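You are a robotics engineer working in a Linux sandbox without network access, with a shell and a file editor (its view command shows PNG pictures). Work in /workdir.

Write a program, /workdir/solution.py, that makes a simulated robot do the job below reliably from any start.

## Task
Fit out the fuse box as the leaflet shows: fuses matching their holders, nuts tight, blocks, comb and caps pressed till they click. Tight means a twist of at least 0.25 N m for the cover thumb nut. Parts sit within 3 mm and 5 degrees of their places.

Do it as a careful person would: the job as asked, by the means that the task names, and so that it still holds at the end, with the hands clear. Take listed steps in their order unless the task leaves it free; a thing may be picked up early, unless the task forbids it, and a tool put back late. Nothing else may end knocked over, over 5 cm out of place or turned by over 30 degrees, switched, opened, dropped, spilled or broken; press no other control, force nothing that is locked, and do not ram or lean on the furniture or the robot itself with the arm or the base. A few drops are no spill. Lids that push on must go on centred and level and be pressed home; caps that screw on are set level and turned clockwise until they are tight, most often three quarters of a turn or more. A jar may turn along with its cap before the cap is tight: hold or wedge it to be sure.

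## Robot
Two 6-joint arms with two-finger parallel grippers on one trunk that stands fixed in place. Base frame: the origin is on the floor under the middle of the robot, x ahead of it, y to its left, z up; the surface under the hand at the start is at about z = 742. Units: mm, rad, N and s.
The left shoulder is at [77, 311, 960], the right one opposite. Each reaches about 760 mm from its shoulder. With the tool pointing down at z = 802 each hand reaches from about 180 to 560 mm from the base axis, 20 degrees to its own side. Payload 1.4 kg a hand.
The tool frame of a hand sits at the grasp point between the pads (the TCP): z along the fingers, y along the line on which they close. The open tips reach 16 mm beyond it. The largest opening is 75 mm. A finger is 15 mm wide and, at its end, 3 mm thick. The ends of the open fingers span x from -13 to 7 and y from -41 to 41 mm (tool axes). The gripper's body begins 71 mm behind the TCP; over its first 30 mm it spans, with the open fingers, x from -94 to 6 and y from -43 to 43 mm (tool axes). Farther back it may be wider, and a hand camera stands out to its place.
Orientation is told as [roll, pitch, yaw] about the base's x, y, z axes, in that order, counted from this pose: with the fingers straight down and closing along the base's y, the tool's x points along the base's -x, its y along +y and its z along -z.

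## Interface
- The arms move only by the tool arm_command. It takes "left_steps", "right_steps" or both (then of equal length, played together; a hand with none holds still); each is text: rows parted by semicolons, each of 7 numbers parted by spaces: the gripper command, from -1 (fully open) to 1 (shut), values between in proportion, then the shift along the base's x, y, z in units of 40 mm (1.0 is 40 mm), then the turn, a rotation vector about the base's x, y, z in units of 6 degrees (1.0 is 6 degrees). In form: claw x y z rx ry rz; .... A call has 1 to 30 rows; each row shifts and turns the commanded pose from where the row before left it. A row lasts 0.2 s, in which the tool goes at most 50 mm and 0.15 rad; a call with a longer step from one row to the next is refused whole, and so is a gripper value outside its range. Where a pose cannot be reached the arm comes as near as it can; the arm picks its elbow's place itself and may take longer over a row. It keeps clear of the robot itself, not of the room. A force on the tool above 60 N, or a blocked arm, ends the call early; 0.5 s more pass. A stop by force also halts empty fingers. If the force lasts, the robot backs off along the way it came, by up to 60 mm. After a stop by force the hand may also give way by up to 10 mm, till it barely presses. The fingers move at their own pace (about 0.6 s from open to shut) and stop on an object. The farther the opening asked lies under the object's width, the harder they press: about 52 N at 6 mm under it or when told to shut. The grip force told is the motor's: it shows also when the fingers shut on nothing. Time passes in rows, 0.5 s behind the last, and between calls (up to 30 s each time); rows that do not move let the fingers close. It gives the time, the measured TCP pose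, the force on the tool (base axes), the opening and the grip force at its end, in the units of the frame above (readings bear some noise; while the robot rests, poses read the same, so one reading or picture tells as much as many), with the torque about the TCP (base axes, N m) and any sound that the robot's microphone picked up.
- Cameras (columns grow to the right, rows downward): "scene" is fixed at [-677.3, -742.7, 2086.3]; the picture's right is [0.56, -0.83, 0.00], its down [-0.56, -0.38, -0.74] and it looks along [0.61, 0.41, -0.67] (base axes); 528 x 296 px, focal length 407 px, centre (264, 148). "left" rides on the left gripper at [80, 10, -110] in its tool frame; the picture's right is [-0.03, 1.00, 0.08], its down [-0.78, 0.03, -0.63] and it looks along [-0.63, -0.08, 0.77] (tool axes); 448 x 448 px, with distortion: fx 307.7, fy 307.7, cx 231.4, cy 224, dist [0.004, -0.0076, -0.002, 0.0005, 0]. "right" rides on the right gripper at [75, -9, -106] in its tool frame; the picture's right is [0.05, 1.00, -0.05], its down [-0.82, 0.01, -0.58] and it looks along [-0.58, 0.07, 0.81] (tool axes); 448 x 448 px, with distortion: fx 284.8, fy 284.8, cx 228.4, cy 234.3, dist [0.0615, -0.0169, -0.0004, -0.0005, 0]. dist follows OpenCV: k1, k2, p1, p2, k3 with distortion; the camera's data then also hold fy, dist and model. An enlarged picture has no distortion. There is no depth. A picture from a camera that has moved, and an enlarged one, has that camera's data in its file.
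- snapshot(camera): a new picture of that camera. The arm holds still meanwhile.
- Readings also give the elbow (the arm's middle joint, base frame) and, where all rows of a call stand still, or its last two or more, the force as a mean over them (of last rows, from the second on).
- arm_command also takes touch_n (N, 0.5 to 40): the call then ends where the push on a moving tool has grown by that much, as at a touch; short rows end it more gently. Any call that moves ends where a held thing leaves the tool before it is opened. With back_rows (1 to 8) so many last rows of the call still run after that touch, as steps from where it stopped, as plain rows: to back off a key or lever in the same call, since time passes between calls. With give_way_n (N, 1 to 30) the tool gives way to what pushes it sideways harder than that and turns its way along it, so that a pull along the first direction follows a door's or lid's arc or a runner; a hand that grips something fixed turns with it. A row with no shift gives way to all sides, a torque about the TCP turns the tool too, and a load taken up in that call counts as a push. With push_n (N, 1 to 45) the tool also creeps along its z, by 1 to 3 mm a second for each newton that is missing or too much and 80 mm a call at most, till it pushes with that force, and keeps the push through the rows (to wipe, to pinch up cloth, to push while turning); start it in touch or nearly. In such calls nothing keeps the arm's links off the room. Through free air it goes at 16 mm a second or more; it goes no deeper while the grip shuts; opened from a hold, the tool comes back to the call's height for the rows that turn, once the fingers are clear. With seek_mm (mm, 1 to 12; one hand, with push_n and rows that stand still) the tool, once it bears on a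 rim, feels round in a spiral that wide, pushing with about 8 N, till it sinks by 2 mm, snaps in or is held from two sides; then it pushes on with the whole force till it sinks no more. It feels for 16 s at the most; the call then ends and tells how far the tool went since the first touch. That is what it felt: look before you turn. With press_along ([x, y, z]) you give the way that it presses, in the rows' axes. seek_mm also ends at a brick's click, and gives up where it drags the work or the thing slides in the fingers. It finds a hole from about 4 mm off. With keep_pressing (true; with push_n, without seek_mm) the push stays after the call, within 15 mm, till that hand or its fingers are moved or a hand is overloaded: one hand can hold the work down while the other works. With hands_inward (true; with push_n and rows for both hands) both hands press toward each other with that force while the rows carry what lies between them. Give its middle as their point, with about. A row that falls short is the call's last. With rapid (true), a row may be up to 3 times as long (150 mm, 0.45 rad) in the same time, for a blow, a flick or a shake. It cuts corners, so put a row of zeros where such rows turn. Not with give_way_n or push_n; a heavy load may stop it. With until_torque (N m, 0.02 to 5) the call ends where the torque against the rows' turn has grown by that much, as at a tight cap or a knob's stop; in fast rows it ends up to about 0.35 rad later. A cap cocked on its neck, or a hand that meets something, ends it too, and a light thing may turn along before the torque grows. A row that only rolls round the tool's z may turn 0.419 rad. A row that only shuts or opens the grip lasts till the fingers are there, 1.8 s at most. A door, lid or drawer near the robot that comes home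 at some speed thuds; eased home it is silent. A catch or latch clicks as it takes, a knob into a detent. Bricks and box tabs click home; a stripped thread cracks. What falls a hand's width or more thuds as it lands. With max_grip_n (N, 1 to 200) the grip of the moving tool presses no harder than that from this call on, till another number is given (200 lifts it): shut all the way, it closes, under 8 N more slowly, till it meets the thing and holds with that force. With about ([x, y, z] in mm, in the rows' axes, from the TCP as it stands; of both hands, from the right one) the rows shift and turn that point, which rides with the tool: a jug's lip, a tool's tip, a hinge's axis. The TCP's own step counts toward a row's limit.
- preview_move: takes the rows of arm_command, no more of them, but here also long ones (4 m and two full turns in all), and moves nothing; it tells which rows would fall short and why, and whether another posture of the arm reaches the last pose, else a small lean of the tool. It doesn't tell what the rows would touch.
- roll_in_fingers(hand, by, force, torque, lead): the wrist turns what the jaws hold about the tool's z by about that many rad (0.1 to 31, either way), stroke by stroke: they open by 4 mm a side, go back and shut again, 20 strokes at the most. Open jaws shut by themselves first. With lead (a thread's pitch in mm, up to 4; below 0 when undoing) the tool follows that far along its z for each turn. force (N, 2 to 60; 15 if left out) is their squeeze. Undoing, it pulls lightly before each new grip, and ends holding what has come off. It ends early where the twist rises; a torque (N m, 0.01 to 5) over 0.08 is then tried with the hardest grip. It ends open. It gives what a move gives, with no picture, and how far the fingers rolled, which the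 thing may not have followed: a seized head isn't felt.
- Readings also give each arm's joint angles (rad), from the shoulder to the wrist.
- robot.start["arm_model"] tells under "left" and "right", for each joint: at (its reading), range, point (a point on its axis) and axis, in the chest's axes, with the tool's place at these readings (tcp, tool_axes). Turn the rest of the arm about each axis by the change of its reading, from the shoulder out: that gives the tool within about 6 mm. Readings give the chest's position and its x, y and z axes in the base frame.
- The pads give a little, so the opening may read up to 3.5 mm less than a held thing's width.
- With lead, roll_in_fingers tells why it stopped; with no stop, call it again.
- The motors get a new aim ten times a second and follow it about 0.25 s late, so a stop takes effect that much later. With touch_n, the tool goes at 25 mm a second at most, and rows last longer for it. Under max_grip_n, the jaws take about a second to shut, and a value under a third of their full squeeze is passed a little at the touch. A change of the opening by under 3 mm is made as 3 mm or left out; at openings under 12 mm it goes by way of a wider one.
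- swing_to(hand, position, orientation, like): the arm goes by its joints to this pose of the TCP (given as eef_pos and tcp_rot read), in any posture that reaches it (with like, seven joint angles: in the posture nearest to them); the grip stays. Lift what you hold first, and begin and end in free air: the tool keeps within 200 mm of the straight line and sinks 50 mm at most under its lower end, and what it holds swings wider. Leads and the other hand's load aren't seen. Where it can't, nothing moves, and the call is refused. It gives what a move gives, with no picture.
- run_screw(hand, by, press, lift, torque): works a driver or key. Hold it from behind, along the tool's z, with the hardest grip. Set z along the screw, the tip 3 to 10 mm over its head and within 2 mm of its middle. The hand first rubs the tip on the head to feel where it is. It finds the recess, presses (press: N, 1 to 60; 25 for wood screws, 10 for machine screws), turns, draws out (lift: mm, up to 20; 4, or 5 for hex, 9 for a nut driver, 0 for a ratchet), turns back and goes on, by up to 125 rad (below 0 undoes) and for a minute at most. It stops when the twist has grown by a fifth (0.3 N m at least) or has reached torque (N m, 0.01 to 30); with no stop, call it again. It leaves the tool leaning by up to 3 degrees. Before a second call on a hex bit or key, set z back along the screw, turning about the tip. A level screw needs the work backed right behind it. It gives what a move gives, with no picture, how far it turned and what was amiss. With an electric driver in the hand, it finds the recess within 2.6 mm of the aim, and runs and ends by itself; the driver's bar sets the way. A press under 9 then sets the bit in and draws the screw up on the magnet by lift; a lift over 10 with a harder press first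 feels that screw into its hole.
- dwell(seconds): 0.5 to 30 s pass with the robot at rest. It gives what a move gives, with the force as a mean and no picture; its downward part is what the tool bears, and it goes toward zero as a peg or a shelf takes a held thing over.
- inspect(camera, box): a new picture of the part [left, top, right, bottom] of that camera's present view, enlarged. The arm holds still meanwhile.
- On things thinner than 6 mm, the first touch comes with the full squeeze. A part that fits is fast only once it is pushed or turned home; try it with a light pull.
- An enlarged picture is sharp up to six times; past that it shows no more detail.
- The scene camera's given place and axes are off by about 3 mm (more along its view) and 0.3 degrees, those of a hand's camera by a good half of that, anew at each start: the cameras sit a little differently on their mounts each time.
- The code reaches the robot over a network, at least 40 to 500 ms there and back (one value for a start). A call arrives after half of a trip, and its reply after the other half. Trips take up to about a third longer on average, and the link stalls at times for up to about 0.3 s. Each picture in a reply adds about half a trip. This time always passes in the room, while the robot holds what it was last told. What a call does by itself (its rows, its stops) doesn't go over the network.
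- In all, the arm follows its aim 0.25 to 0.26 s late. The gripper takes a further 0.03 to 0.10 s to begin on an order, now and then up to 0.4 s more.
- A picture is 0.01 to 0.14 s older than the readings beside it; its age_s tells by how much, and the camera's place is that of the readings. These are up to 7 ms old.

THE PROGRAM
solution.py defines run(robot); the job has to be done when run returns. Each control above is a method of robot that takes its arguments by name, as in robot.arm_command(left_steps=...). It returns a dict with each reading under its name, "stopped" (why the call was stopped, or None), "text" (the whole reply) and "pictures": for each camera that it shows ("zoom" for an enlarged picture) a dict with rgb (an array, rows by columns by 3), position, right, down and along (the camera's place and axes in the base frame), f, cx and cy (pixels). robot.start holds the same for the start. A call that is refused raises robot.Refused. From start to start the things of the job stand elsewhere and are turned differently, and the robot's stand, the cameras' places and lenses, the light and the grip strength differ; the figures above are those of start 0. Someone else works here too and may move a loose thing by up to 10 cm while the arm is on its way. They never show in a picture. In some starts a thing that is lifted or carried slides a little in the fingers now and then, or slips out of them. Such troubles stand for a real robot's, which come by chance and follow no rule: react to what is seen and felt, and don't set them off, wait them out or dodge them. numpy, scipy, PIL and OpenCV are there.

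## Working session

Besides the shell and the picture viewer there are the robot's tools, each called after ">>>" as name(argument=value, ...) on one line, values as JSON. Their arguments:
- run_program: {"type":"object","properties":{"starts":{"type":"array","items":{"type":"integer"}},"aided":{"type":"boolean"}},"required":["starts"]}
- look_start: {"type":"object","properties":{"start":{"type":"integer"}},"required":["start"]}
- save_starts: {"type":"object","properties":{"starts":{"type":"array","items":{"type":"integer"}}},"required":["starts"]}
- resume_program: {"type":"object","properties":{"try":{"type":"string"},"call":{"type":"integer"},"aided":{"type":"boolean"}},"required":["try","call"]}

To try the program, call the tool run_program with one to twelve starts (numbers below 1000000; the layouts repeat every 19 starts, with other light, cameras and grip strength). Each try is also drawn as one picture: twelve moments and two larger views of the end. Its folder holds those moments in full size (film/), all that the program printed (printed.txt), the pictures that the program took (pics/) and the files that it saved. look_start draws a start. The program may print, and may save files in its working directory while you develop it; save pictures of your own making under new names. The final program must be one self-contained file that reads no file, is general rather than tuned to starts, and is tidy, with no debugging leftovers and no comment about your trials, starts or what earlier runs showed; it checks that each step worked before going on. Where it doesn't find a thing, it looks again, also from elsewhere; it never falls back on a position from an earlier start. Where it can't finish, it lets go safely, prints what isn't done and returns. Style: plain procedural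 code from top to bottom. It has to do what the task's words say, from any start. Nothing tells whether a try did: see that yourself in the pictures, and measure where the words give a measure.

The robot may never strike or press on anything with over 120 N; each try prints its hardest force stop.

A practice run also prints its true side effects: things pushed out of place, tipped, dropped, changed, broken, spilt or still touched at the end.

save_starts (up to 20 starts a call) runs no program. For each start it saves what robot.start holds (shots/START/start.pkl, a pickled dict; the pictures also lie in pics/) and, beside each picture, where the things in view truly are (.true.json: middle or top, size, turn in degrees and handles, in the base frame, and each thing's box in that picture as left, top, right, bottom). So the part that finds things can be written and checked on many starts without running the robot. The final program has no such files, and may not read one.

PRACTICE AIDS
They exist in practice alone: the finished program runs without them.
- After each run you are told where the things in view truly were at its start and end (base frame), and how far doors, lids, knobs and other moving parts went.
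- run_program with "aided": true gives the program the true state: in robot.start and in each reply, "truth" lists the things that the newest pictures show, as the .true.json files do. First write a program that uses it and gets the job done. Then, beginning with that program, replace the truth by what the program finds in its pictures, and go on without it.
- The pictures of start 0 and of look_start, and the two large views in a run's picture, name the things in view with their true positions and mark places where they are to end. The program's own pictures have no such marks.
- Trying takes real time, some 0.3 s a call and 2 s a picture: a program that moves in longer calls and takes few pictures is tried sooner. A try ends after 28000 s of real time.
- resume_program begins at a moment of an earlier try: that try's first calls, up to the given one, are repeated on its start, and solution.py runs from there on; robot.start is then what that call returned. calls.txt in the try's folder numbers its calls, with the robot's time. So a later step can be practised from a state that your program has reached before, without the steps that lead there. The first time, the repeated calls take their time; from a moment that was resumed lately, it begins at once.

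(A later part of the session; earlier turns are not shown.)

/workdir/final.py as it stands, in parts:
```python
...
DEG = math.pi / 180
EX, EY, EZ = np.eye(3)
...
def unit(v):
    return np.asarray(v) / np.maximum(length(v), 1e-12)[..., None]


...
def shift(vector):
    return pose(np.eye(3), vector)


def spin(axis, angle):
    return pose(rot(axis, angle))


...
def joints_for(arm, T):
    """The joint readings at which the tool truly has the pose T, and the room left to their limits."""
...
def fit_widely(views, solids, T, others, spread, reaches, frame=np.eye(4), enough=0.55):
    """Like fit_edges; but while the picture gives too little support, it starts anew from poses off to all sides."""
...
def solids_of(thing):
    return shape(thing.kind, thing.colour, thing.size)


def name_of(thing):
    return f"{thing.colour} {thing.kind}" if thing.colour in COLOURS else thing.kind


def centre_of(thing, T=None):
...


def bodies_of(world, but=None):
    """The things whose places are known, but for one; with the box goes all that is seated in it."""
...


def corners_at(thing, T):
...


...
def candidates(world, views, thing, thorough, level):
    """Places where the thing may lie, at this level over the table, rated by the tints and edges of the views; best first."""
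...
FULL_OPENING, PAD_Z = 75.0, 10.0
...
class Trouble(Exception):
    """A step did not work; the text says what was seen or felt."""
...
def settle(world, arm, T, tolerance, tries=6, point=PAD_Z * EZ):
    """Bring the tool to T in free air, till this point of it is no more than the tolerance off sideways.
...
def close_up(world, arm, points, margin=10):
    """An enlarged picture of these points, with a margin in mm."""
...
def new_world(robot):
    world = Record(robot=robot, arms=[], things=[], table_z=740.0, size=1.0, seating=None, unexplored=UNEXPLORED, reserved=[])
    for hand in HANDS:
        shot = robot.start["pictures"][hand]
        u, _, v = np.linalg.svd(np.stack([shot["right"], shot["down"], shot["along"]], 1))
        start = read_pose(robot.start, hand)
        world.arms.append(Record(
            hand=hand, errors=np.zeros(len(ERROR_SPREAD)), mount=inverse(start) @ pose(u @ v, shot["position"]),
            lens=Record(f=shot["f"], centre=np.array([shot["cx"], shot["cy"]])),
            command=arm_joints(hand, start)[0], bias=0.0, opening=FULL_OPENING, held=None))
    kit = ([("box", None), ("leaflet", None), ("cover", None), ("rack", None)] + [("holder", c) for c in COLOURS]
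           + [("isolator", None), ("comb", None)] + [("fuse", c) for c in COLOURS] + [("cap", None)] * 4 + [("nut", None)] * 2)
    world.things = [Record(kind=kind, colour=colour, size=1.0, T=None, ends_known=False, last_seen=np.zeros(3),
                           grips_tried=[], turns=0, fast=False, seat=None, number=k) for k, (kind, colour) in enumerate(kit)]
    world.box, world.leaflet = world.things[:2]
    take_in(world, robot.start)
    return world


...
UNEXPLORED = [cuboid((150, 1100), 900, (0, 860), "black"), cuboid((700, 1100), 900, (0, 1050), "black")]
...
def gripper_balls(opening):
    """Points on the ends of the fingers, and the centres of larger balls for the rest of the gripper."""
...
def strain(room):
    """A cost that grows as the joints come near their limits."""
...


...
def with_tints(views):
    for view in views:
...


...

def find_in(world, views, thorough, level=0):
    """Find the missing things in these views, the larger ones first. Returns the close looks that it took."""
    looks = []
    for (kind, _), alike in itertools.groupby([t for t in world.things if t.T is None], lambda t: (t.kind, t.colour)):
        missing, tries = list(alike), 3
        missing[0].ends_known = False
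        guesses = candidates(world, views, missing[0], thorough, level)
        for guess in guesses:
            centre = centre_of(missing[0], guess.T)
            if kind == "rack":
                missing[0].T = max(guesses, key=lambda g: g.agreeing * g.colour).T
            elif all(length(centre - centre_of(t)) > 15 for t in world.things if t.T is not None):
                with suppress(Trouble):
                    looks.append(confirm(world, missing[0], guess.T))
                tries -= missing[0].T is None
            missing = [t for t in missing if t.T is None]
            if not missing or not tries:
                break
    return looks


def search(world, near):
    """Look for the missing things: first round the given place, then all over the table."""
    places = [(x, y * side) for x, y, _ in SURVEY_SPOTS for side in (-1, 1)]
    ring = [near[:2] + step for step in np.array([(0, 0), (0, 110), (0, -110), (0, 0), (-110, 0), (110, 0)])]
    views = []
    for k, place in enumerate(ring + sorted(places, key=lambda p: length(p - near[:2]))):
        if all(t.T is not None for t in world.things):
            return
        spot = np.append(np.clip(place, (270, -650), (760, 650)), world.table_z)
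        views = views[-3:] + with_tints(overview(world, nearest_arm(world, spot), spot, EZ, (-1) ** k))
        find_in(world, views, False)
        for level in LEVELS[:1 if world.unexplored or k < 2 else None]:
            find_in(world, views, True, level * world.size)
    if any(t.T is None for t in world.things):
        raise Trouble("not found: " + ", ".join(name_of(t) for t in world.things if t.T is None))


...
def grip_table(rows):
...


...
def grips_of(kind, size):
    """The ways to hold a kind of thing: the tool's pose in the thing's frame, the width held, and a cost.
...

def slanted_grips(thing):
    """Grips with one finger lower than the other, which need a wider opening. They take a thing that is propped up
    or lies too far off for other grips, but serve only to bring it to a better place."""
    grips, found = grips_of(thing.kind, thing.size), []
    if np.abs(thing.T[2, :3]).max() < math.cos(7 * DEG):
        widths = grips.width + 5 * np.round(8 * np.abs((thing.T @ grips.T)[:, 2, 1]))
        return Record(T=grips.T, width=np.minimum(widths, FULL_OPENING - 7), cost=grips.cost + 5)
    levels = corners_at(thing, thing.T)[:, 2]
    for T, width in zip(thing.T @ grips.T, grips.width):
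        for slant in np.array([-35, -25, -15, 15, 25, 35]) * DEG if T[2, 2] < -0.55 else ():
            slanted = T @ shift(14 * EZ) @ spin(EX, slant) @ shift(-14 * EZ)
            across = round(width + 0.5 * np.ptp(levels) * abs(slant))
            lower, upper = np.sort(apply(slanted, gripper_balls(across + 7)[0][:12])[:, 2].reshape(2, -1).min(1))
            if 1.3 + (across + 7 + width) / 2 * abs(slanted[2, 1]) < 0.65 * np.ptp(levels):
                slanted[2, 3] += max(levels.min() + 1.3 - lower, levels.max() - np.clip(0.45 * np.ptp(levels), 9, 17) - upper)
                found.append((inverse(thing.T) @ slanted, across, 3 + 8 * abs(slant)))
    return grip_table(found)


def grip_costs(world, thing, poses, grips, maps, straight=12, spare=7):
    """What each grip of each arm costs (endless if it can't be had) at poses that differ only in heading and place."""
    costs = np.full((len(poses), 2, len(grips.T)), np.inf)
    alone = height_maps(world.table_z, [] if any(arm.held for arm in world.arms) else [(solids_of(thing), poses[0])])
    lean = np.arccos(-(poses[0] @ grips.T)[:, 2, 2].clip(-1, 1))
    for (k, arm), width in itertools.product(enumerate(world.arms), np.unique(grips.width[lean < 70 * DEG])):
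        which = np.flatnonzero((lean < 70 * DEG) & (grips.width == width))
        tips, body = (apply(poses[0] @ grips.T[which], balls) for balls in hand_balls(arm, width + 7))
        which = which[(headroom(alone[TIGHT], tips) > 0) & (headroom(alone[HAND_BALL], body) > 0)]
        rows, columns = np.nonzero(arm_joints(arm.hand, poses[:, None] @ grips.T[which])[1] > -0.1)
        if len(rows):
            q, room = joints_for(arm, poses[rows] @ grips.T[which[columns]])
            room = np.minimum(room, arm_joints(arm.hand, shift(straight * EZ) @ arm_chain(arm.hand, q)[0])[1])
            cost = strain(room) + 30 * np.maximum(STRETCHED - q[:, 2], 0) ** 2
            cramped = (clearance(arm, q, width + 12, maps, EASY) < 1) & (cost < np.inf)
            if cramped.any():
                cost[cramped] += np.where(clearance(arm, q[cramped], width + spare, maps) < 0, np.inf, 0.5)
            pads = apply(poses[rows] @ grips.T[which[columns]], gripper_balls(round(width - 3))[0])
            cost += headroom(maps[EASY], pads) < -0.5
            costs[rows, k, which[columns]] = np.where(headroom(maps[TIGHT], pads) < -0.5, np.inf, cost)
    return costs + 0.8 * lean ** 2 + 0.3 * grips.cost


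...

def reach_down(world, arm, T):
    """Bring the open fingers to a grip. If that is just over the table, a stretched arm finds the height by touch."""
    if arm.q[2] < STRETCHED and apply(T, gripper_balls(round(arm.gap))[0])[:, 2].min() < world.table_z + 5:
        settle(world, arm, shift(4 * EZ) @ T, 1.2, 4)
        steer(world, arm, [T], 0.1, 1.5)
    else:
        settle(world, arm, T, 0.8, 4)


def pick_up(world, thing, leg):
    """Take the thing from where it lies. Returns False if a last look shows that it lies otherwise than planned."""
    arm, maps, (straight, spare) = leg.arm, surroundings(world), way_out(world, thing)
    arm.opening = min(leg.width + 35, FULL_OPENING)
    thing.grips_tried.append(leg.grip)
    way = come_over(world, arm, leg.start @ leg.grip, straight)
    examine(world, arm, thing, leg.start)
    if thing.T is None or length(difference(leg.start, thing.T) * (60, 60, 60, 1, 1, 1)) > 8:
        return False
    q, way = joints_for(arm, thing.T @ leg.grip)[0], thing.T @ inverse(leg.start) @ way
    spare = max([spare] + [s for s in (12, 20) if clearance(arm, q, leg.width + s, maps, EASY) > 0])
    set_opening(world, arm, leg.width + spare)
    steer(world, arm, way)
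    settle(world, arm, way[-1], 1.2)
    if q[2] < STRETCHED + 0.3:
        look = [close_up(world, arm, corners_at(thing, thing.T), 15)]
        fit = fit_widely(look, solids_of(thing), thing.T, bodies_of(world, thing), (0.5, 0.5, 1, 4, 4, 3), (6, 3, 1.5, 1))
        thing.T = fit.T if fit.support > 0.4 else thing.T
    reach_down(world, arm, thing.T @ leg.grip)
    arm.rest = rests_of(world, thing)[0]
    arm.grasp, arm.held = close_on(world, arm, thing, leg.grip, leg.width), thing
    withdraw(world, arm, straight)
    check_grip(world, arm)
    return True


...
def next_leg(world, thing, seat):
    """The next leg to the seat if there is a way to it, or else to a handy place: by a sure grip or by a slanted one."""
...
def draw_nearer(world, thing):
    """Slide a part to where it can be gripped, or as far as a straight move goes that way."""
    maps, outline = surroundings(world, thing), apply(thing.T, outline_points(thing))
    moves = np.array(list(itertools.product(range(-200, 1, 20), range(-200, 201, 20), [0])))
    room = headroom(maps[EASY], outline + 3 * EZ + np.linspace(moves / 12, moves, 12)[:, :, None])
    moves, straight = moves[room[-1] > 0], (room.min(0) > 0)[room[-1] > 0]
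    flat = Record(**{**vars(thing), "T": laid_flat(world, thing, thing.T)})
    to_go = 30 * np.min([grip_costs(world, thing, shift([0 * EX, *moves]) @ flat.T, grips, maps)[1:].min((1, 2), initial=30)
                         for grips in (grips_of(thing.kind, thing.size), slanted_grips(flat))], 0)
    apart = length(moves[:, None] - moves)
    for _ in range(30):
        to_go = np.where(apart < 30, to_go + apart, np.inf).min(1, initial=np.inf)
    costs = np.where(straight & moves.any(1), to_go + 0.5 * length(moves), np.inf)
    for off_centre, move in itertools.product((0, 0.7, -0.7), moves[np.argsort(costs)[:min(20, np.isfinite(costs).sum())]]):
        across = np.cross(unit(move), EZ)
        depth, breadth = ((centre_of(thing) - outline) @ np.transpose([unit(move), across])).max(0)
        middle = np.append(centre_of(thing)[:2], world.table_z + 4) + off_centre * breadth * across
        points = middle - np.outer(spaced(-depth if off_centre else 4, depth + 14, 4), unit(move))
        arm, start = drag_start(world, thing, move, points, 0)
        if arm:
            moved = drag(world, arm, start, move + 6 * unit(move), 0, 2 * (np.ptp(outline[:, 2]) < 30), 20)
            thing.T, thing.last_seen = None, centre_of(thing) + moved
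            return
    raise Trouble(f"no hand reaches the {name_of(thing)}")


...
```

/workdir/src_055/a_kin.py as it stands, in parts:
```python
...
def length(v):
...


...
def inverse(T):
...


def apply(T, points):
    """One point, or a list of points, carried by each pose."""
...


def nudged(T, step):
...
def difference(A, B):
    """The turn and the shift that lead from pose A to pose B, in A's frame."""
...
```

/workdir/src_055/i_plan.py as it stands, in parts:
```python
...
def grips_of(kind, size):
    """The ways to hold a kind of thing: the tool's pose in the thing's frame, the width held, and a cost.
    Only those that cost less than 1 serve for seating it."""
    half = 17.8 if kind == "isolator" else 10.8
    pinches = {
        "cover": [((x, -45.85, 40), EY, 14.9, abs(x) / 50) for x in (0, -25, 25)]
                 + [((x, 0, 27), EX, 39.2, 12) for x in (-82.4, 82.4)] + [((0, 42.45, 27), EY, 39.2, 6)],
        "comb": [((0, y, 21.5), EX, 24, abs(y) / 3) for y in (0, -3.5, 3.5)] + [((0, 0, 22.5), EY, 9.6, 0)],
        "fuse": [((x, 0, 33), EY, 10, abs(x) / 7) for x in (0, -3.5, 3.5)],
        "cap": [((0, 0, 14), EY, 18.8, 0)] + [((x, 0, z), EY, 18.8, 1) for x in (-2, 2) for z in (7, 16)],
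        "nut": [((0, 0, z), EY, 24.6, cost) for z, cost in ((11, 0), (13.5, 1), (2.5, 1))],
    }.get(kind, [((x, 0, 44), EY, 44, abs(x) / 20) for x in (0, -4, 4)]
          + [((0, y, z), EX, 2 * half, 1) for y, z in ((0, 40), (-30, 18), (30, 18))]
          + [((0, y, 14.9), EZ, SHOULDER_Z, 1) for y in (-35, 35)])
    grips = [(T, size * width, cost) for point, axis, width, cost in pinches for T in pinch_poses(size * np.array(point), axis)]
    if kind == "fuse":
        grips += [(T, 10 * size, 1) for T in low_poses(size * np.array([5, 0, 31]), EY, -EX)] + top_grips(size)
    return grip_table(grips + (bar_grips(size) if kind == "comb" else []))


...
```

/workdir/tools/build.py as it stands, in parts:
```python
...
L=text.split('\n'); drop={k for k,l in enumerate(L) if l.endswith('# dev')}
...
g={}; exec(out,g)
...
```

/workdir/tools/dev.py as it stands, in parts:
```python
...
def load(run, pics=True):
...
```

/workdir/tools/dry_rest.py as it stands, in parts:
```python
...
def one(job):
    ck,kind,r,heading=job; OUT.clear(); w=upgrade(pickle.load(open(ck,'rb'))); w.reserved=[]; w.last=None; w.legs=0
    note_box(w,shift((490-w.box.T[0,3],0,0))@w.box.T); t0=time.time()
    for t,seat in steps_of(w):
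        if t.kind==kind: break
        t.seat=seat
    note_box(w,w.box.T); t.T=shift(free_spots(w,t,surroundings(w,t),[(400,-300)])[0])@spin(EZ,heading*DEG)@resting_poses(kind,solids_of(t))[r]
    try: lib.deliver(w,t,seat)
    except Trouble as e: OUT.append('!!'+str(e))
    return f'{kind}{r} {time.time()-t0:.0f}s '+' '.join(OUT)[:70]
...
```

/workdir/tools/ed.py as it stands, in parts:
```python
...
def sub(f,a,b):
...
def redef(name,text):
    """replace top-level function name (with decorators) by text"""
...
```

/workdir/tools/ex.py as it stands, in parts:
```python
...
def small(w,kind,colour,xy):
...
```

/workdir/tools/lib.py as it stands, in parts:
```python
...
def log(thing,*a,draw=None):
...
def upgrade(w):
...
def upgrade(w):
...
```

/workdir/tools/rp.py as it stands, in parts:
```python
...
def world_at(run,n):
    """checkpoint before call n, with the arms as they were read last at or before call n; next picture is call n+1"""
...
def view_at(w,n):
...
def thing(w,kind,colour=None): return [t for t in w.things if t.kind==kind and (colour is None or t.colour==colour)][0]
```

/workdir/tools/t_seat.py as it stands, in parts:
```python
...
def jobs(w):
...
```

```bash
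cd /workdir; cat > tools/t_skew.py <<'E'
"""first leg chosen for far combs in old checkpoints: cost, elbow, skew"""
import sys; sys.path[:0]=['/workdir/tools']
from sv import *
import glob,re
def one(job):
    run,n=job; w=upgrade(pickle.load(open(f'{run}/ck{n}.pkl','rb'))); t=[t for t in w.things if t.kind=='comb'][0]
    if t.T is None: return ''
    t.grips_tried=[]; leg=next_leg(w,t,None); T=leg.start@leg.grip; y=unit(T[:3,1]*(1,1,0)); s=abs(y@t.T[:3,0])
    return f"{run[-3:]} L{int(run[-3:])%19} {centre_of(t)[:2].round()} cost {leg.cost:.1f} elbow {joints_for(leg.arm,T)[0][2]:.2f} slant {math.asin(T[2,1])/DEG:.0f} skew {min(math.asin(s),math.acos(s))/DEG:.0f} w {leg.width:.0f} at {leg.grip[0,3]:.0f}"
if __name__=='__main__':
    import multiprocessing; cv2.setNumThreads(1); jobs=[]
    for f in sorted(glob.glob('runs/04[4-9]_*/log.txt')+glob.glob('runs/05*/log.txt')):
        m=re.search(r'^(\d+) comb LEG .*\[(\d+) ',open(f).read(),re.M)
        if m and int(m[2])>690 and os.path.exists(f'{f[:-8]}/ck{m[1]}.pkl'): jobs.append((f[:-8],m[1]))
    jobs.sort(key=lambda j:int(j[0][-3:])%19)
    for r in multiprocessing.Pool(2).imap(one,jobs): print(r,flush=True)
E
time python3 tools/t_skew.py > /tmp/before.txt; python3 - <<'E'
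import sys; sys.path[:0]=['tools']
from ed import *
sub('i_','''        for slant in np.array([-35, -25, -15, 15, 25, 35]) * DEG if T[2, 2] < -0.55 else ():
            slanted = T @ shift(14 * EZ) @ spin(EX, slant) @ shift(-14 * EZ)
''','''        axes = (EX, unit(np.cross(T[2, :3], EY)))[:1 + (thing.kind == "comb")] if T[2, 2] < -0.55 else ()
        for axis, slant in itertools.product(axes, np.array([-35, -25, -15, 15, 25, 35]) * DEG):
            slanted = T @ shift(14 * EZ) @ spin(axis, slant) @ shift(-14 * EZ)
            swing = abs(np.cross(slanted[:3, 1], T[:3, 1])[2]) * (thing.kind == "comb")
''')
sub('i_','across, 3 + 8 * abs(slant)))','across, 3 + 8 * abs(slant) + 100 * swing))')
sub('i_','''or lies too far off for other grips, but serve only to bring it to a better place."""''','''or lies too far off for other grips, but serve only to bring it to a better place. Fingers that close askew
    on the long comb swing it against its neighbours, so such grips come last."""''')
E
time python3 tools/t_skew.py > /tmp/after.txt; paste /tmp/before.txt <(cut -d']' -f2 /tmp/after.txt)
```

```text
266 L0 [707. 252.] cost 12.8 elbow 0.55 slant -21 skew 13 w 8 at 32	 cost 13.3 elbow 0.53 slant -25 skew 0 w 8 at 31
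304 L0 [704. 248.] cost 13.0 elbow 0.54 slant -21 skew 13 w 8 at 32	 cost 17.5 elbow 0.42 slant -25 skew 0 w 8 at 31
399 L0 [707. 253.] cost 7.2 elbow 0.93 slant 11 skew 11 w 26 at -4	 cost 13.6 elbow 0.54 slant -25 skew 0 w 8 at 31
437 L0 [713. 248.] cost 9.1 elbow 0.77 slant -19 skew 17 w 8 at 31	 cost 11.2 elbow 0.64 slant -25 skew 0 w 8 at 31
286 L1 [731. 316.] cost 7.8 elbow 0.91 slant -21 skew 13 w 9 at -42	 cost 7.7 elbow 0.94 slant -25 skew 0 w 9 at -43
381 L1 [733. 313.] cost 7.9 elbow 1.02 slant -20 skew 15 w 9 at -42	 cost 7.8 elbow 0.92 slant -25 skew 0 w 9 at -43
400 L1 [731. 317.] cost 7.7 elbow 0.83 slant -11 skew 11 w 8 at -42	 cost 7.7 elbow 0.94 slant -25 skew 0 w 9 at -43
438 L1 [728. 318.] cost 7.8 elbow 0.95 slant -21 skew 13 w 9 at -42	 cost 7.8 elbow 0.97 slant -25 skew 0 w 9 at -43
271 L5 [767. 384.] cost inf elbow 0.08 slant 9 skew 12 w 25 at -4	 cost inf elbow 0.08 slant 9 skew 12 w 25 at -4
290 L5 [785. 380.] cost inf elbow 0.39 slant 9 skew 12 w 25 at -4	 cost inf elbow 0.39 slant 9 skew 12 w 25 at -4
328 L5 [774. 385.] cost inf elbow 0.09 slant 9 skew 12 w 25 at -4	 cost inf elbow 0.09 slant 9 skew 12 w 25 at -4
366 L5 [775. 386.] cost inf elbow 0.09 slant 9 skew 12 w 25 at -4	 cost inf elbow 0.09 slant 9 skew 12 w 25 at -4
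404 L5 [770. 386.] cost inf elbow 0.08 slant 9 skew 12 w 25 at -4	 cost inf elbow 0.08 slant 9 skew 12 w 25 at -4
423 L5 [776. 383.] cost inf elbow 0.09 slant 9 skew 12 w 25 at -4	 cost inf elbow 0.09 slant 9 skew 12 w 25 at -4
442 L5 [784. 376.] cost inf elbow 0.39 slant 9 skew 12 w 25 at -4	 cost inf elbow 0.39 slant 9 skew 12 w 25 at -4
273 L7 [705. 151.] cost 9.7 elbow 0.82 slant -26 skew 24 w 8 at 29	 cost 31.8 elbow 0.82 slant -26 skew 24 w 8 at 29
292 L7 [720. 203.] cost 9.1 elbow 0.97 slant 26 skew 24 w 8 at -27	 cost 31.3 elbow 0.97 slant 26 skew 24 w 8 at -27
311 L7 [714. 164.] cost 9.7 elbow 0.82 slant -26 skew 24 w 8 at 29	 cost 31.8 elbow 0.82 slant -26 skew 24 w 8 at 29
406 L7 [710. 157.] cost 9.9 elbow 0.79 slant -26 skew 24 w 8 at 29	 cost 32.1 elbow 0.79 slant -26 skew 24 w 8 at 29
275 L9 [772. 289.] cost 10.0 elbow 0.85 slant 26 skew 24 w 9 at -40	 cost 9.7 elbow 0.91 slant 25 skew 0 w 8 at -42
294 L9 [773. 290.] cost 11.1 elbow 0.88 slant 17 skew 18 w 8 at -41	 cost 11.2 elbow 0.92 slant 25 skew 0 w 8 at -42
313 L9 [769. 296.] cost 11.6 elbow 0.69 slant 19 skew 17 w 8 at -41	 cost 10.5 elbow 0.76 slant 25 skew 0 w 8 at -42
332 L9 [771. 294.] cost 12.0 elbow 0.67 slant 19 skew 17 w 8 at -41	 cost 9.7 elbow 0.91 slant 25 skew 0 w 8 at -42
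351 L9 [775. 293.] cost 14.4 elbow 0.58 slant 19 skew 17 w 8 at -41	 cost 11.6 elbow 0.71 slant 25 skew 0 w 8 at -42
408 L9 [771. 293.] cost 13.5 elbow 0.65 slant 28 skew 22 w 9 at -41	 cost 10.6 elbow 0.76 slant 25 skew 0 w 8 at -42
427 L9 [769. 295.] cost 11.4 elbow 0.70 slant 19 skew 17 w 8 at -41	 cost 10.4 elbow 0.77 slant 25 skew 0 w 8 at -42
446 L9 [774. 293.] cost 13.6 elbow 0.60 slant 19 skew 17 w 9 at -41	 cost 11.1 elbow 0.72 slant 25 skew 0 w 9 at -42
297 L12 [699. 438.] cost 5.9 elbow 0.81 slant 0 skew 0 w 6 at 43	 cost 5.9 elbow 0.81 slant 0 skew 0 w 6 at 43
392 L12 [694. 443.] cost 5.4 elbow 1.00 slant 0 skew 0 w 6 at 43	 cost 5.4 elbow 1.00 slant 0 skew 0 w 6 at 43
279 L13 [754. 338.] cost 10.0 elbow 0.77 slant -19 skew 17 w 8 at -38	 cost 9.2 elbow 0.91 slant -25 skew 0 w 8 at -39
298 L13 [752. 338.] cost 9.1 elbow 0.99 slant -26 skew 24 w 9 at -38	 cost 8.2 elbow 0.93 slant -25 skew 0 w 8 at -39
317 L13 [752. 340.] cost 12.1 elbow 0.58 slant -20 skew 15 w 8 at -38	 cost 8.5 elbow 0.82 slant -25 skew 0 w 8 at -39
336 L13 [752. 340.] cost 13.1 elbow 0.56 slant -20 skew 15 w 8 at -38	 cost 9.2 elbow 0.93 slant -25 skew 0 w 8 at -39
393 L13 [751. 344.] cost 9.0 elbow 0.78 slant -19 skew 17 w 8 at -38	 cost 8.7 elbow 0.80 slant -25 skew 0 w 8 at -39
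431 L13 [745. 343.] cost 11.8 elbow 0.59 slant -20 skew 15 w 8 at -38	 cost 8.6 elbow 0.82 slant -25 skew 0 w 8 at -39
280 L14 [766. 323.] cost 7.7 elbow 0.83 slant 11 skew 11 w 7 at 43	 cost 7.7 elbow 0.84 slant 15 skew 0 w 7 at 43
318 L14 [757. 337.] cost 7.5 elbow 0.85 slant 11 skew 11 w 7 at 42	 cost 7.5 elbow 0.86 slant 15 skew 0 w 7 at 43
394 L14 [761. 331.] cost 7.6 elbow 0.84 slant 11 skew 11 w 7 at 42	 cost 7.6 elbow 0.85 slant 15 skew 0 w 7 at 43
302 L17 [759. 198.] cost inf elbow 0.10 slant 9 skew 12 w 24 at -4	 cost 13.7 elbow 0.53 slant -25 skew 0 w 8 at -38
397 L17 [760. 196.] cost inf elbow 0.09 slant 9 skew 12 w 24 at -4	 cost inf elbow 0.09 slant 9 skew 12 w 24 at -4
real	0m14.302s
user	0m25.736s
sys	0m1.152s

real	0m21.196s
user	0m39.094s
sys	0m1.559s
```

```bash
cd /workdir; python3 - <<'E'
import sys; sys.path[:0]=['tools']
from ed import *
redef('slanted_grips','''
def slanted_grips(thing):
    """Grips with one finger lower than the other, which need a wider opening. They take a thing that is propped up
    or lies too far off for other grips, but serve only to bring it to a better place. Fingers that close askew
    on the long comb swing it against its neighbours, so for it they are best slanted about a level axis."""
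    grips, found, long = grips_of(thing.kind, thing.size), [], thing.kind == "comb"
    if np.abs(thing.T[2, :3]).max() < math.cos(7 * DEG):
        widths = grips.width + 5 * np.round(8 * np.abs((thing.T @ grips.T)[:, 2, 1]))
        return Record(T=grips.T, width=np.minimum(widths, FULL_OPENING - 7), cost=grips.cost + 5)
    levels = corners_at(thing, thing.T)[:, 2]
    for T, width in ((T, width) for T, width in zip(thing.T @ grips.T, grips.width) if T[2, 2] < -0.55):
        tilts = [(EX, angle) for angle in (15, 25, 35)] + [(unit(np.cross(T[2, :3], EY)), angle) for angle in (15, 23, 28)] * long
        for (axis, angle), sign in itertools.product(tilts, (-1, 1)):
            slanted = T @ shift(14 * EZ) @ spin(axis, sign * angle * DEG) @ shift(-14 * EZ)
            across, skew = round(width + 0.5 * np.ptp(levels) * angle * DEG), np.cross(slanted[:3, 1], T[:3, 1])[2]
            lower, upper = np.sort(apply(slanted, gripper_balls(across + 7)[0][:12])[:, 2].reshape(2, -1).min(1))
            if 1.3 + (across + 7 + width) / 2 * abs(slanted[2, 1]) < 0.65 * np.ptp(levels):
                slanted[2, 3] += max(levels.min() + 1.3 - lower, levels.max() - np.clip(0.45 * np.ptp(levels), 9, 17) - upper)
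                found.append((inverse(thing.T) @ slanted, across, 3 + 8 * angle * DEG + 100 * long * skew ** 2))
    return grip_table(found)
''')
sub('j_','''        look = [close_up(world, arm, corners_at(thing, thing.T), 15)]
        fit = fit_widely(look, solids_of(thing), thing.T, bodies_of(world, thing), (0.5, 0.5, 1, 4, 4, 3), (6, 3, 1.5, 1))
        log(thing, 'again', q[2], fit.support, centre_of(thing, fit.T) - centre_of(thing), draw=(look, solids_of(thing), fit.T))
        thing.T = fit.T if fit.support > 0.4 else thing.T
''','''        aim_by_sight(world, arm, thing, inverse(thing.T) @ way[-1])
''')
sub('j_','''def reach_down(''','''def aim_by_sight(world, arm, thing, over):
    """A stretched arm is not quite where it reads, and the less so the straighter it is.
    So look at the thing again, and make up half of the difference at a time till that is small."""
    for rounds_left in (2, 1, 0):
        look = [close_up(world, arm, corners_at(thing, thing.T), 15)]
        fit = fit_widely(look, solids_of(thing), thing.T, bodies_of(world, thing), (0.5, 0.5, 1, 4, 4, 3), (6, 3, 1.5, 1))
        log(thing, 'again', arm.q[2], fit.support, centre_of(thing, fit.T) - centre_of(thing), draw=(look, solids_of(thing), fit.T))
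        off = difference(thing.T, fit.T) * (fit.support > 0.4)
        if length(off[3:]) < 4.5 or not rounds_left:
            break
        thing.T = nudged(thing.T, off / 2)
        settle(world, arm, thing.T @ over, 1.2)
    thing.T = nudged(thing.T, off)


def reach_down(''')
sub('l_','''    raise Trouble(f"no hand reaches the {name_of(thing)}")''','''    world.out_of_reach.append(centre_of(thing))
    thing.T = None
    raise Trouble(f"no hand reaches the {name_of(thing)}")''')
sub('l_','''    """Slide a part to where it can be gripped, or as far as a straight move goes that way."""''',
'''    """Slide a part to where it can be gripped, or as far as a straight move goes that way.
    If that can't be done, the part may have been seen wrongly, and is looked for anew."""''')
sub('f_','''    world = Record(robot=robot, arms=[], things=[], table_z=740.0, size=1.0, seating=None, unexplored=UNEXPLORED, reserved=[])''',
'''    world = Record(robot=robot, arms=[], things=[], table_z=740.0, size=1.0, seating=None,
                   unexplored=UNEXPLORED, reserved=[], out_of_reach=[])''')
sub('h_','''            elif all(length(centre - centre_of(t)) > 15 for t in world.things if t.T is not None):
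''','''            elif worth_a_look(world, kind, centre_of(missing[0], guess.T)):
''')
sub('h_','''            centre = centre_of(missing[0], guess.T)
''','')
sub('h_','''def find_in(''','''def worth_a_look(world, kind, place):
    """Not where another thing is known to lie, nor for a black part at a dark spot that has twice proved out of reach."""
    if kind in ("cap", "nut") and sum(length(place - spot) < 15 for spot in world.out_of_reach) > 1:
        return False
    return all(length(place - centre_of(t)) > 15 for t in world.things if t.T is not None)


def find_in(''')
sub('h_','''    if any(t.T is None for t in world.things):
        raise''','''    if any(t.T is None for t in world.things):
        world.out_of_reach = []
        raise''')
E
grep -n "def nudged" -A4 src/a_kin.py; grep -n "def difference" -A4 src/a_kin.py; grep -n "upgrade" -A8 tools/*.py | grep -A8 "def upgrade" | head -20; grep -n "^def upgrade" tools/*.py; python3 tools/build.py
```

```text
76:def nudged(T, step):
77-    return T @ pose(rot(step[..., :3]), step[..., 3:])
78-
79-
80-def difference(A, B):
80:def difference(A, B):
81-    """The turn and the shift that lead from pose A to pose B, in A's frame."""
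82-    D = inverse(A) @ B
83-    return np.concatenate([rotvec(D[..., :3, :3]), D[..., :3, 3]], -1)
84-
tools/lib.py:38:def upgrade(w):
tools/lib.py-39-    for a in w.arms:
tools/lib.py-40-        if len(a.errors)==39: a.errors=np.delete(a.errors,[24,25,26])
tools/lib.py-41-    return w
tools/lib.py:42:_up=upgrade
tools/lib.py:43:def upgrade(w):
tools/lib.py-44-    _up(w)
tools/lib.py-45-    for t in w.things: t.turns=getattr(t,'turns',0)
tools/lib.py-46-    if not hasattr(w,'seating'):
tools/lib.py-47-        w.seating=None
tools/lib.py-48-        for t in w.things: t.grips_tried=[]; t.fast=False; t.last_seen=np.zeros(3)
tools/lib.py-49-    return w
tools/lib.py-50-_NAME={'box':'fuse box base','cover':'fuse box cover','isolator':'isolator block','holder':'{} fuse holder','fuse':'{} cartridge fuse','comb':'busbar comb','cap':'fuse cap','nut':'cover thumb nut'}
tools/lib.py-51-def true_off(w,t,seat):
tools/lib.py:38:def upgrade(w):
tools/lib.py:43:def upgrade(w):
lines 2360 undefined {'trouble'} unused set() long 0
undefined in persist {'trouble'}
undefined in run {'trouble'}
```

```bash
cd /workdir; sed -i "s/^    for t in w.things: t.turns=getattr(t,'turns',0)/&\n    w.out_of_reach=getattr(w,'out_of_reach',[])/" tools/lib.py; python3 tools/t_skew.py > /tmp/after.txt; paste /tmp/before.txt <(cut -d']' -f2 /tmp/after.txt); time python3 tools/dry.py $(cat v/cks3.txt) | cut -c1-260
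```

```text
266 L0 [707. 252.] cost 12.8 elbow 0.55 slant -21 skew 13 w 8 at 32	 cost 10.2 elbow 0.68 slant -28 skew 0 w 9 at 31
304 L0 [704. 248.] cost 13.0 elbow 0.54 slant -21 skew 13 w 8 at 32	 cost 9.7 elbow 0.71 slant -28 skew 0 w 9 at 31
399 L0 [707. 253.] cost 7.2 elbow 0.93 slant 11 skew 11 w 26 at -4	 cost 9.3 elbow 0.93 slant 11 skew 11 w 26 at -4
437 L0 [713. 248.] cost 9.1 elbow 0.77 slant -19 skew 17 w 8 at 31	 cost 9.7 elbow 0.72 slant -28 skew 0 w 9 at 31
286 L1 [731. 316.] cost 7.8 elbow 0.91 slant -21 skew 13 w 9 at -42	 cost 7.7 elbow 0.94 slant -23 skew 0 w 8 at -43
381 L1 [733. 313.] cost 7.9 elbow 1.02 slant -20 skew 15 w 9 at -42	 cost 7.7 elbow 0.92 slant -23 skew 0 w 8 at -43
400 L1 [731. 317.] cost 7.7 elbow 0.83 slant -11 skew 11 w 8 at -42	 cost 7.7 elbow 0.95 slant -23 skew 0 w 8 at -43
438 L1 [728. 318.] cost 7.8 elbow 0.95 slant -21 skew 13 w 9 at -42	 cost 7.7 elbow 0.98 slant -23 skew 0 w 8 at -43
271 L5 [767. 384.] cost inf elbow 0.08 slant 9 skew 12 w 25 at -4	 cost inf elbow 0.08 slant 9 skew 12 w 25 at -4
290 L5 [785. 380.] cost inf elbow 0.39 slant 9 skew 12 w 25 at -4	 cost inf elbow 0.39 slant 9 skew 12 w 25 at -4
328 L5 [774. 385.] cost inf elbow 0.09 slant 9 skew 12 w 25 at -4	 cost inf elbow 0.09 slant 9 skew 12 w 25 at -4
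366 L5 [775. 386.] cost inf elbow 0.09 slant 9 skew 12 w 25 at -4	 cost inf elbow 0.09 slant 9 skew 12 w 25 at -4
404 L5 [770. 386.] cost inf elbow 0.08 slant 9 skew 12 w 25 at -4	 cost inf elbow 0.08 slant 9 skew 12 w 25 at -4
423 L5 [776. 383.] cost inf elbow 0.09 slant 9 skew 12 w 25 at -4	 cost inf elbow 0.09 slant 9 skew 12 w 25 at -4
442 L5 [784. 376.] cost inf elbow 0.39 slant 9 skew 12 w 25 at -4	 cost inf elbow 0.39 slant 9 skew 12 w 25 at -4
273 L7 [705. 151.] cost 9.7 elbow 0.82 slant -26 skew 24 w 8 at 29	 cost 17.8 elbow 0.82 slant -26 skew 24 w 8 at 29
292 L7 [720. 203.] cost 9.1 elbow 0.97 slant 26 skew 24 w 8 at -27	 cost 17.3 elbow 0.97 slant 26 skew 24 w 8 at -27
311 L7 [714. 164.] cost 9.7 elbow 0.82 slant -26 skew 24 w 8 at 29	 cost 17.8 elbow 0.82 slant -26 skew 24 w 8 at 29
406 L7 [710. 157.] cost 9.9 elbow 0.79 slant -26 skew 24 w 8 at 29	 cost 18.1 elbow 0.79 slant -26 skew 24 w 8 at 29
275 L9 [772. 289.] cost 10.0 elbow 0.85 slant 26 skew 24 w 9 at -40	 cost 9.7 elbow 0.86 slant 23 skew 0 w 8 at -42
294 L9 [773. 290.] cost 11.1 elbow 0.88 slant 17 skew 18 w 8 at -41	 cost 10.9 elbow 0.87 slant 23 skew 0 w 8 at -42
313 L9 [769. 296.] cost 11.6 elbow 0.69 slant 19 skew 17 w 8 at -41	 cost 10.0 elbow 0.85 slant 28 skew 0 w 9 at -42
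332 L9 [771. 294.] cost 12.0 elbow 0.67 slant 19 skew 17 w 8 at -41	 cost 9.7 elbow 0.86 slant 23 skew 0 w 8 at -42
351 L9 [775. 293.] cost 14.4 elbow 0.58 slant 19 skew 17 w 8 at -41	 cost 10.4 elbow 0.83 slant 28 skew 0 w 9 at -42
408 L9 [771. 293.] cost 13.5 elbow 0.65 slant 28 skew 22 w 9 at -41	 cost 10.1 elbow 0.85 slant 28 skew 0 w 9 at -42
427 L9 [769. 295.] cost 11.4 elbow 0.70 slant 19 skew 17 w 8 at -41	 cost 10.0 elbow 0.86 slant 28 skew 0 w 9 at -42
446 L9 [774. 293.] cost 13.6 elbow 0.60 slant 19 skew 17 w 9 at -41	 cost 10.2 elbow 0.83 slant 28 skew 0 w 9 at -42
297 L12 [699. 438.] cost 5.9 elbow 0.81 slant 0 skew 0 w 6 at 43	 cost 5.9 elbow 0.81 slant 0 skew 0 w 6 at 43
392 L12 [694. 443.] cost 5.4 elbow 1.00 slant 0 skew 0 w 6 at 43	 cost 5.4 elbow 1.00 slant 0 skew 0 w 6 at 43
279 L13 [754. 338.] cost 10.0 elbow 0.77 slant -19 skew 17 w 8 at -38	 cost 9.2 elbow 0.86 slant -23 skew 0 w 8 at -39
298 L13 [752. 338.] cost 9.1 elbow 0.99 slant -26 skew 24 w 9 at -38	 cost 8.2 elbow 0.87 slant -23 skew 0 w 8 at -39
317 L13 [752. 340.] cost 12.1 elbow 0.58 slant -20 skew 15 w 8 at -38	 cost 8.4 elbow 0.92 slant -28 skew 0 w 8 at -39
336 L13 [752. 340.] cost 13.1 elbow 0.56 slant -20 skew 15 w 8 at -38	 cost 9.2 elbow 0.87 slant -23 skew 0 w 8 at -39
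393 L13 [751. 344.] cost 9.0 elbow 0.78 slant -19 skew 17 w 8 at -38	 cost 8.3 elbow 0.86 slant -23 skew 0 w 8 at -39
431 L13 [745. 343.] cost 11.8 elbow 0.59 slant -20 skew 15 w 8 at -38	 cost 8.2 elbow 0.88 slant -23 skew 0 w 8 at -39
280 L14 [766. 323.] cost 7.7 elbow 0.83 slant 11 skew 11 w 7 at 43	 cost 7.7 elbow 0.84 slant 15 skew 0 w 7 at 43
318 L14 [757. 337.] cost 7.5 elbow 0.85 slant 11 skew 11 w 7 at 42	 cost 7.5 elbow 0.86 slant 15 skew 0 w 7 at 43
394 L14 [761. 331.] cost 7.6 elbow 0.84 slant 11 skew 11 w 7 at 42	 cost 7.6 elbow 0.85 slant 15 skew 0 w 7 at 43
302 L17 [759. 198.] cost inf elbow 0.10 slant 9 skew 12 w 24 at -4	 cost 15.2 elbow 0.47 slant -23 skew 0 w 7 at -38
397 L17 [760. 196.] cost inf elbow 0.09 slant 9 skew 12 w 24 at -4	 cost 16.1 elbow 0.45 slant -23 skew 0 w 7 at -38
228 [545. -49.] 30 DRAGbox[545. -49.][-99.   6.]10z29o75.0x[-1.   0.1 -0.2] comL34s!72 iso:e89/5 com:(5.2) DRAGbox[446. -43.][103.  -6.]45z31o0x[ 0.4 -0.6  0.7]
229 [534.  79.] 29 DRAGbox[534.  79.][-88.   0.]5z30o75.0x[-1.   0.  -0.1] comL41s com:(5.9) nut:e89/35 DRAGbox[446.  79.][92. -0.]40z32o0x[ 0.5 -0.7  0.6]
230 [512. 121.] 22 DRAGbox[512. 121.][-66.  -4.]5z28o75.0x[-1.  -0.1 -0.1] com:e80/40 com:(7.2) DRAGbox[446. 117.][70.  4.]40z30o0x[ 0.5 -0.6  0.6]
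231 [598. 126.] 31 DRAGbox[598. 126.][-152.  -18.]15z29o75.0x[-1.  -0.1 -0.3] DRAGyhol[665. 607.][-66. -22.]50z16o0x[-0.3  0.9  0. ] covR15!68 capR54s!74 com:(4.9) capR50!68 DRAGbox[446. 108.][156.  19.]45z31o0x[0.2 0.8 0.5]
232 [580. -37.] 26 DRAGbox[580. -37.][-134.   25.]20z27o75.0x[-0.9  0.2 -0.3] DRAGyhol[765. 249.][-26.   0.]55z19o0x[0.3 1.  0. ] bhol:e87/5 rhol:e87/10 ghol:e88/15 yhol:e89/20 com:(5.6) rfusR59!69 DRAGbox[446. -11.][138. -26.]45z29o0x[ 0.3 -0.7  0.6]
233 [601.  21.] 31 DRAGbox[601.  21.][-155.    4.]25z28o75.0x[-0.9  0.  -0.4] bfusL61!58 DRAGcom[783. 378.][-64.  85.]60z12o0x[-0.2  0.8 -0.6] comL44s!56 com:(5.5) yfus:e85/5 DRAGbox[446.  25.][159.  -4.]45z29o0x[ 0.3 -0.8  0.5]
234 [552.  41.] 31 DRAGbox[552.  41.][-106.  -10.]15z28o75.0x[-1.  -0.1 -0.3] nutR52s com:(5.3) DRAGbox[446.  31.][110.  10.]45z30o0x[0.4 0.6 0.7]
236 [533.  -6.] 31 DRAGbox[533.  -6.][-87.  28.]15z26o75.0x[-0.9  0.3 -0.3] isoL47s rfusL50!58 com:(5.5) nut:e84/25 DRAGbox[446.  22.][ 91. -29.]45z28o0x[ 0.4 -0.6  0.7]
240 [534. -19.] 29 DRAGbox[534. -19.][-88.  -4.]10z29o75.0x[-1.  -0.  -0.2] capR54s!73 capR50!48 com:(5.5) DRAGbox[446. -24.][92.  4.]45z31o0x[0.4 0.6 0.7]
282 [507. 101.] 27 DRAGbox[507. 101.][-61. -14.]5z27o75.0x[-1.  -0.2 -0.1] com:e78/40 com:(7.4) DRAGbox[446.  87.][65. 15.]45z29o0x[0.3 0.7 0.6]
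245 [ 571. -102.] 31 DRAGbox[ 571. -102.][-125.   29.]10z26o75.0x[-1.   0.2 -0.2] DRAGghol[760. 429.][-106.  -42.]65z26o0x[-0.4  0.5 -0.8] comL45s!46 com:(5.4) gfus:e79/15 DRAGbox[446. -73.][128. -30.]45z28o0x[ 0.3 -0.7  0.6]
256 [583.  22.] 32 DRAGbox[583.  22.][-137.   -1.]20z29o75.0x[-0.9 -0.  -0.3] DRAGnut[741. -78.][-85. -43.]60z19o0x[ 0.2 -0.9 -0.4] comL47s com:(5.5) cap:e81/5 cap:(2.7) DRAGbox[446.  21.][141.   1.]45z31o0x[ 0.3 -0.8  0.5]
273 [496. -46.] 26 DRAGbox[496. -46.][-49.  23.]5z26o75.0x[-0.9  0.4 -0.1] comL51s rhol:e87/10 ghol:e88/15 yhol:e89/20 com:(5.7) DRAGbox[446. -23.][ 53. -25.]45z28o0x[ 0.5 -0.5  0.7]
276 [498. -43.] 24 DRAGbox[498. -43.][-52.  -2.]5z26o75.0x[-1.  -0.  -0.1] comL25s iso:e89/5 com:(5.0) DRAGbox[446. -45.][56.  2.]45z28o0x[0.4 0.6 0.7]
277 [513. -12.] 30 DRAGbox[513. -12.][-67.  -6.]10z26o75.0x[-1.  -0.1 -0.2] comL15s yholL52s com:(4.9) DRAGbox[446. -18.][71.  6.]40z28o0x[0.5 0.7 0.6]
279 [510.  63.] 28 DRAGbox[510.  63.][-64.   2.]5z27o75.0x[-1.   0.  -0.1] comL49s com:(5.8) DRAGbox[446.  65.][68. -2.]40z29o0x[ 0.5 -0.7  0.6]
280 [512. -36.] 26 DRAGbox[512. -36.][-66.   4.]5z28o75.0x[-1.   0.1 -0.1] comL47s com:(5.3) gfus:e89/10 DRAGbox[446. -32.][70. -4.]45z30o0x[ 0.4 -0.6  0.7]
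281 [524.  27.] 26 DRAGbox[524.  27.][-78.   7.]10z28o75.0x[-1.   0.1 -0.2] comR45s bfusL50!56 yhol:e89/10 com:(4.9) nut:e84/30 DRAGbox[446.  34.][82. -7.]45z30o0x[ 0.4 -0.7  0.6]
246 [553. -97.] 27 DRAGbox[553. -97.][-107.    2.]10z27o75.0x[-1.   0.  -0.2] iso:e89/15 rhol:e84/25 com:(4.8) DRAGbox[446. -94.][111.  -3.]35z29o0x[0.7 0.4 0.6]
real	3m26.520s
user	6m19.052s
sys	0m18.465s
```

```bash
cd /workdir; python3 - <<'E'
import sys; sys.path[:0]=['tools']
from ed import *
sub('i_','''    """What each grip of each arm costs (endless if it can't be had) at poses that differ only in heading and place."""
    costs = np.full((len(poses), 2, len(grips.T)), np.inf)
''','''    """What each grip of each arm costs (endless if it can't be had) at poses that differ only in heading and place.
    An all but straight arm aims too roughly for the thin comb, so that is tried only when nothing else reaches."""
    costs = np.full((len(poses), 2, len(grips.T)), np.inf)
    least_bend = 0.53 * (thing.kind == "comb" and not world.out_of_reach)
''')
sub('i_','cost = strain(room) + 30','cost = strain(room * (q[:, 2] > least_bend)) + 30')
E
python3 tools/dry.py runs/043_start245/ck197.pkl runs/043_start233/ck195.pkl $(ls runs/056_start442/ck19?.pkl | head -1) $(ls runs/049_start397/ck19?.pkl | head -1) | cut -c1-300; python3 tools/dry_rest.py runs/043_start228/ck195.pkl 30 comb; sed -i 's/resting_poses(kind,solids_of(t))/resting_poses(kind,solids_of(t),True)/; s/resting_poses(k,shape(k,.red.))/resting_poses(k,shape(k,"red"),True)/' tools/dry_rest.py; for h in 30 100; do python3 tools/dry_rest.py runs/043_start228/ck195.pkl $h comb; done; python3 tools/build.py
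```

```text
245 [ 571. -102.] 31 DRAGbox[ 571. -102.][-125.   29.]10z26o75.0x[-1.   0.2 -0.2] DRAGghol[760. 429.][-106.  -42.]65z26o0x[-0.4  0.5 -0.8] DRAGcom[761. 200.][-45.  23.]50z9o0x[0.4 0.9 0. ] com:(5.5) gfus:e79/15 DRAGbox[446. -73.][128. -30.]45z28o0x[ 0.3 -0.7  0.6]
233 [601.  21.] 31 DRAGbox[601.  21.][-155.    4.]25z28o75.0x[-0.9  0.  -0.4] bfusL61!58 DRAGcom[783. 378.][-64.  85.]60z12o0x[-0.2  0.8 -0.6] comL44s!56 com:(5.5) yfus:e85/5 DRAGbox[446.  25.][159.  -4.]45z29o0x[ 0.3 -0.8  0.5]
442 [600.  19.] 31 DRAGbox[600.  19.][-154.    5.]25z28o75.0x[-0.9  0.  -0.4] bfusL60!54 DRAGcom[784. 376.][-83. 125.]55z12o0x[ 0.   1.  -0.2] comL44s com:(5.5) nut:e88/25 DRAGbox[446.  24.][158.  -5.]40z29o0x[ 0.5 -0.7  0.6]
397 [ 566. -104.] 32 DRAGbox[ 566. -104.][-120.   29.]10z26o75.0x[-1.   0.2 -0.2] DRAGghol[760. 424.][-106.    0.]60z23o0x[ 0.1 -1.  -0.2] DRAGcom[760. 196.][-46.   0.]55z12o0x[-0.3 -0.9 -0.4] rhol:e88/30 com:(5.6) gfus:e75/15 DRAGbox[446. -75.][124. -30.]45z28o0x[ 0.3 -0.7  0.6]
comb0 3s comR0 L30 H e113/15 (5.1)
comb1 3s comR5 L5 H e95/25 (5.1)
comb0 3s comR0 L30 H e113/15 (5.1)
comb1 3s comR5 L5 H e95/25 (5.1)
comb2 0s comR15 e113/15
comb3 19s comR15s R15s R15s R15s R15s R15s R15s R15s R15s R15s R15s R15s R15s R1
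comb0 2s comR40 H e70/40 (8.6)
comb1 1s comR5 H e70/40 (8.5)
comb2 0s comR15 e113/15
comb3 20s comR15s R15s R15s R15s R15s R15s R15s R15s R15s R15s R15s R15s R15s R1
lines 2362 undefined {'trouble'} unused set() long 0
undefined in persist {'trouble'}
undefined in run {'trouble'}
```

```bash
cd /workdir; cp src/i_plan.py /tmp/i_plan_keep.py; python3 - <<'E'
import sys; sys.path[:0]=['tools']
from ed import *
sub('i_',''' + [((0, 0, 22.5), EY, 9.6, 0)],''',''' + [((0, 0, 22.5), EY, 9.6, 0)]
                + [((x, 0, 11.5), EY, 10, 6) for x in (-35, 35)],''')
E
for h in 30 100 170; do python3 tools/dry_rest.py runs/043_start228/ck195.pkl $h comb; done; python3 tools/t_skew.py > /tmp/after2.txt; diff /tmp/after.txt /tmp/after2.txt
```

```text
comb0 4s comR0 L30 H e113/15 (5.1)
comb1 4s comR5 L5 H e95/25 (5.1)
comb2 0s comR15 e113/15
comb3 2s comR35 H e70/40 (10.1)
comb0 2s comR40 H e70/40 (8.6)
comb1 2s comR5 H e70/40 (8.5)
comb2 0s comR15 e113/15
comb3 2s comR30 H e70/40 (9.4)
comb0 4s comR10 L30 H e113/15 (5.1)
comb1 2s comR5 H e70/40 (8.5)
comb2 2s comR0 R15 e113/15
comb3 4s comR0 L30 H e106/30 (7.2)
39,40c39,40
< 302 L17 [759. 198.] cost 15.2 elbow 0.47 slant -23 skew 0 w 7 at -38
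< 397 L17 [760. 196.] cost 16.1 elbow 0.45 slant -23 skew 0 w 7 at -38
---
> 302 L17 [759. 198.] cost inf elbow 0.10 slant 9 skew 12 w 24 at -4
> 397 L17 [760. 196.] cost inf elbow 0.09 slant 9 skew 12 w 24 at -4
```

```bash
cd /workdir; cat > /tmp/r4.py <<'E'
import sys; sys.path[:0]=['/workdir/tools']
from rp import *
for run in ('056_start446','056_start440'):
    w=world_at(run,230); t=thing(w,'comb'); c=centre_of(t); t.T=None; L=w.robot.L
    V=[view_at(w,n) for n in range(1,125) if L[n][1]=='inspect']
    V=sorted(V,key=lambda v:-unit(apply(inverse(v.camera),c))[2])[:6]
    for th in (False,True): print(run,th,[(g.rest,round(g.score,2),round(length(centre_of(t,g.T)-c))) for g in candidates(w,with_tints(V),t,th,0)][:6])
print(worth_a_look(w,'cap',c))
E
python3 /tmp/r4.py; grep -h "twists" runs/056_*/log.txt | awk '{print}' | grep -E "\[(3[0-9]|4[0-9]|[0-9.]+ (3|4)[0-9]|[0-9.]+ [0-9.]+ (3|4)[0-9])" | cut -c1-100 | head -30; python3 tools/build.py; cp final.py solution.py; rm -rf src_057; cp -r src src_057; python3 -c "import solution"; grep -n "log(\|# dev\|truth\|open(" solution.py
```

```text
056_start446 False [(1, np.float64(0.7), 1), (0, np.float64(0.7), 1), (0, np.float64(0.48), 4), (1, np.float64(0.46), 4), (0, np.float64(0.4), 16), (1, np.float64(0.19), 44)]
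056_start446 True [(1, np.float64(0.7), 1), (0, np.float64(0.7), 1), (0, np.float64(0.48), 4), (1, np.float64(0.46), 4), (0, np.float64(0.4), 16), (3, np.float64(0.32), 12)]
056_start440 False [(0, np.float64(0.81), 1), (1, np.float64(0.73), 1), (1, np.float64(0.45), 28), (0, np.float64(0.38), 29), (1, np.float64(0.2), 8), (0, np.float64(0.17), 7)]
056_start440 True [(0, np.float64(0.81), 1), (1, np.float64(0.73), 1), (1, np.float64(0.45), 28), (0, np.float64(0.38), 29), (2, np.float64(0.33), 10), (2, np.float64(0.33), 10)]
True
985 nut twists 6.5 [1.0 30.0 32 34 46 44 42 58] 
1138 nut twists 6.5 [6.0 29.0 38 39 47] 
lines 2363 undefined {'trouble'} unused set() long 0
undefined in persist {'trouble'}
undefined in run {'trouble'}
```

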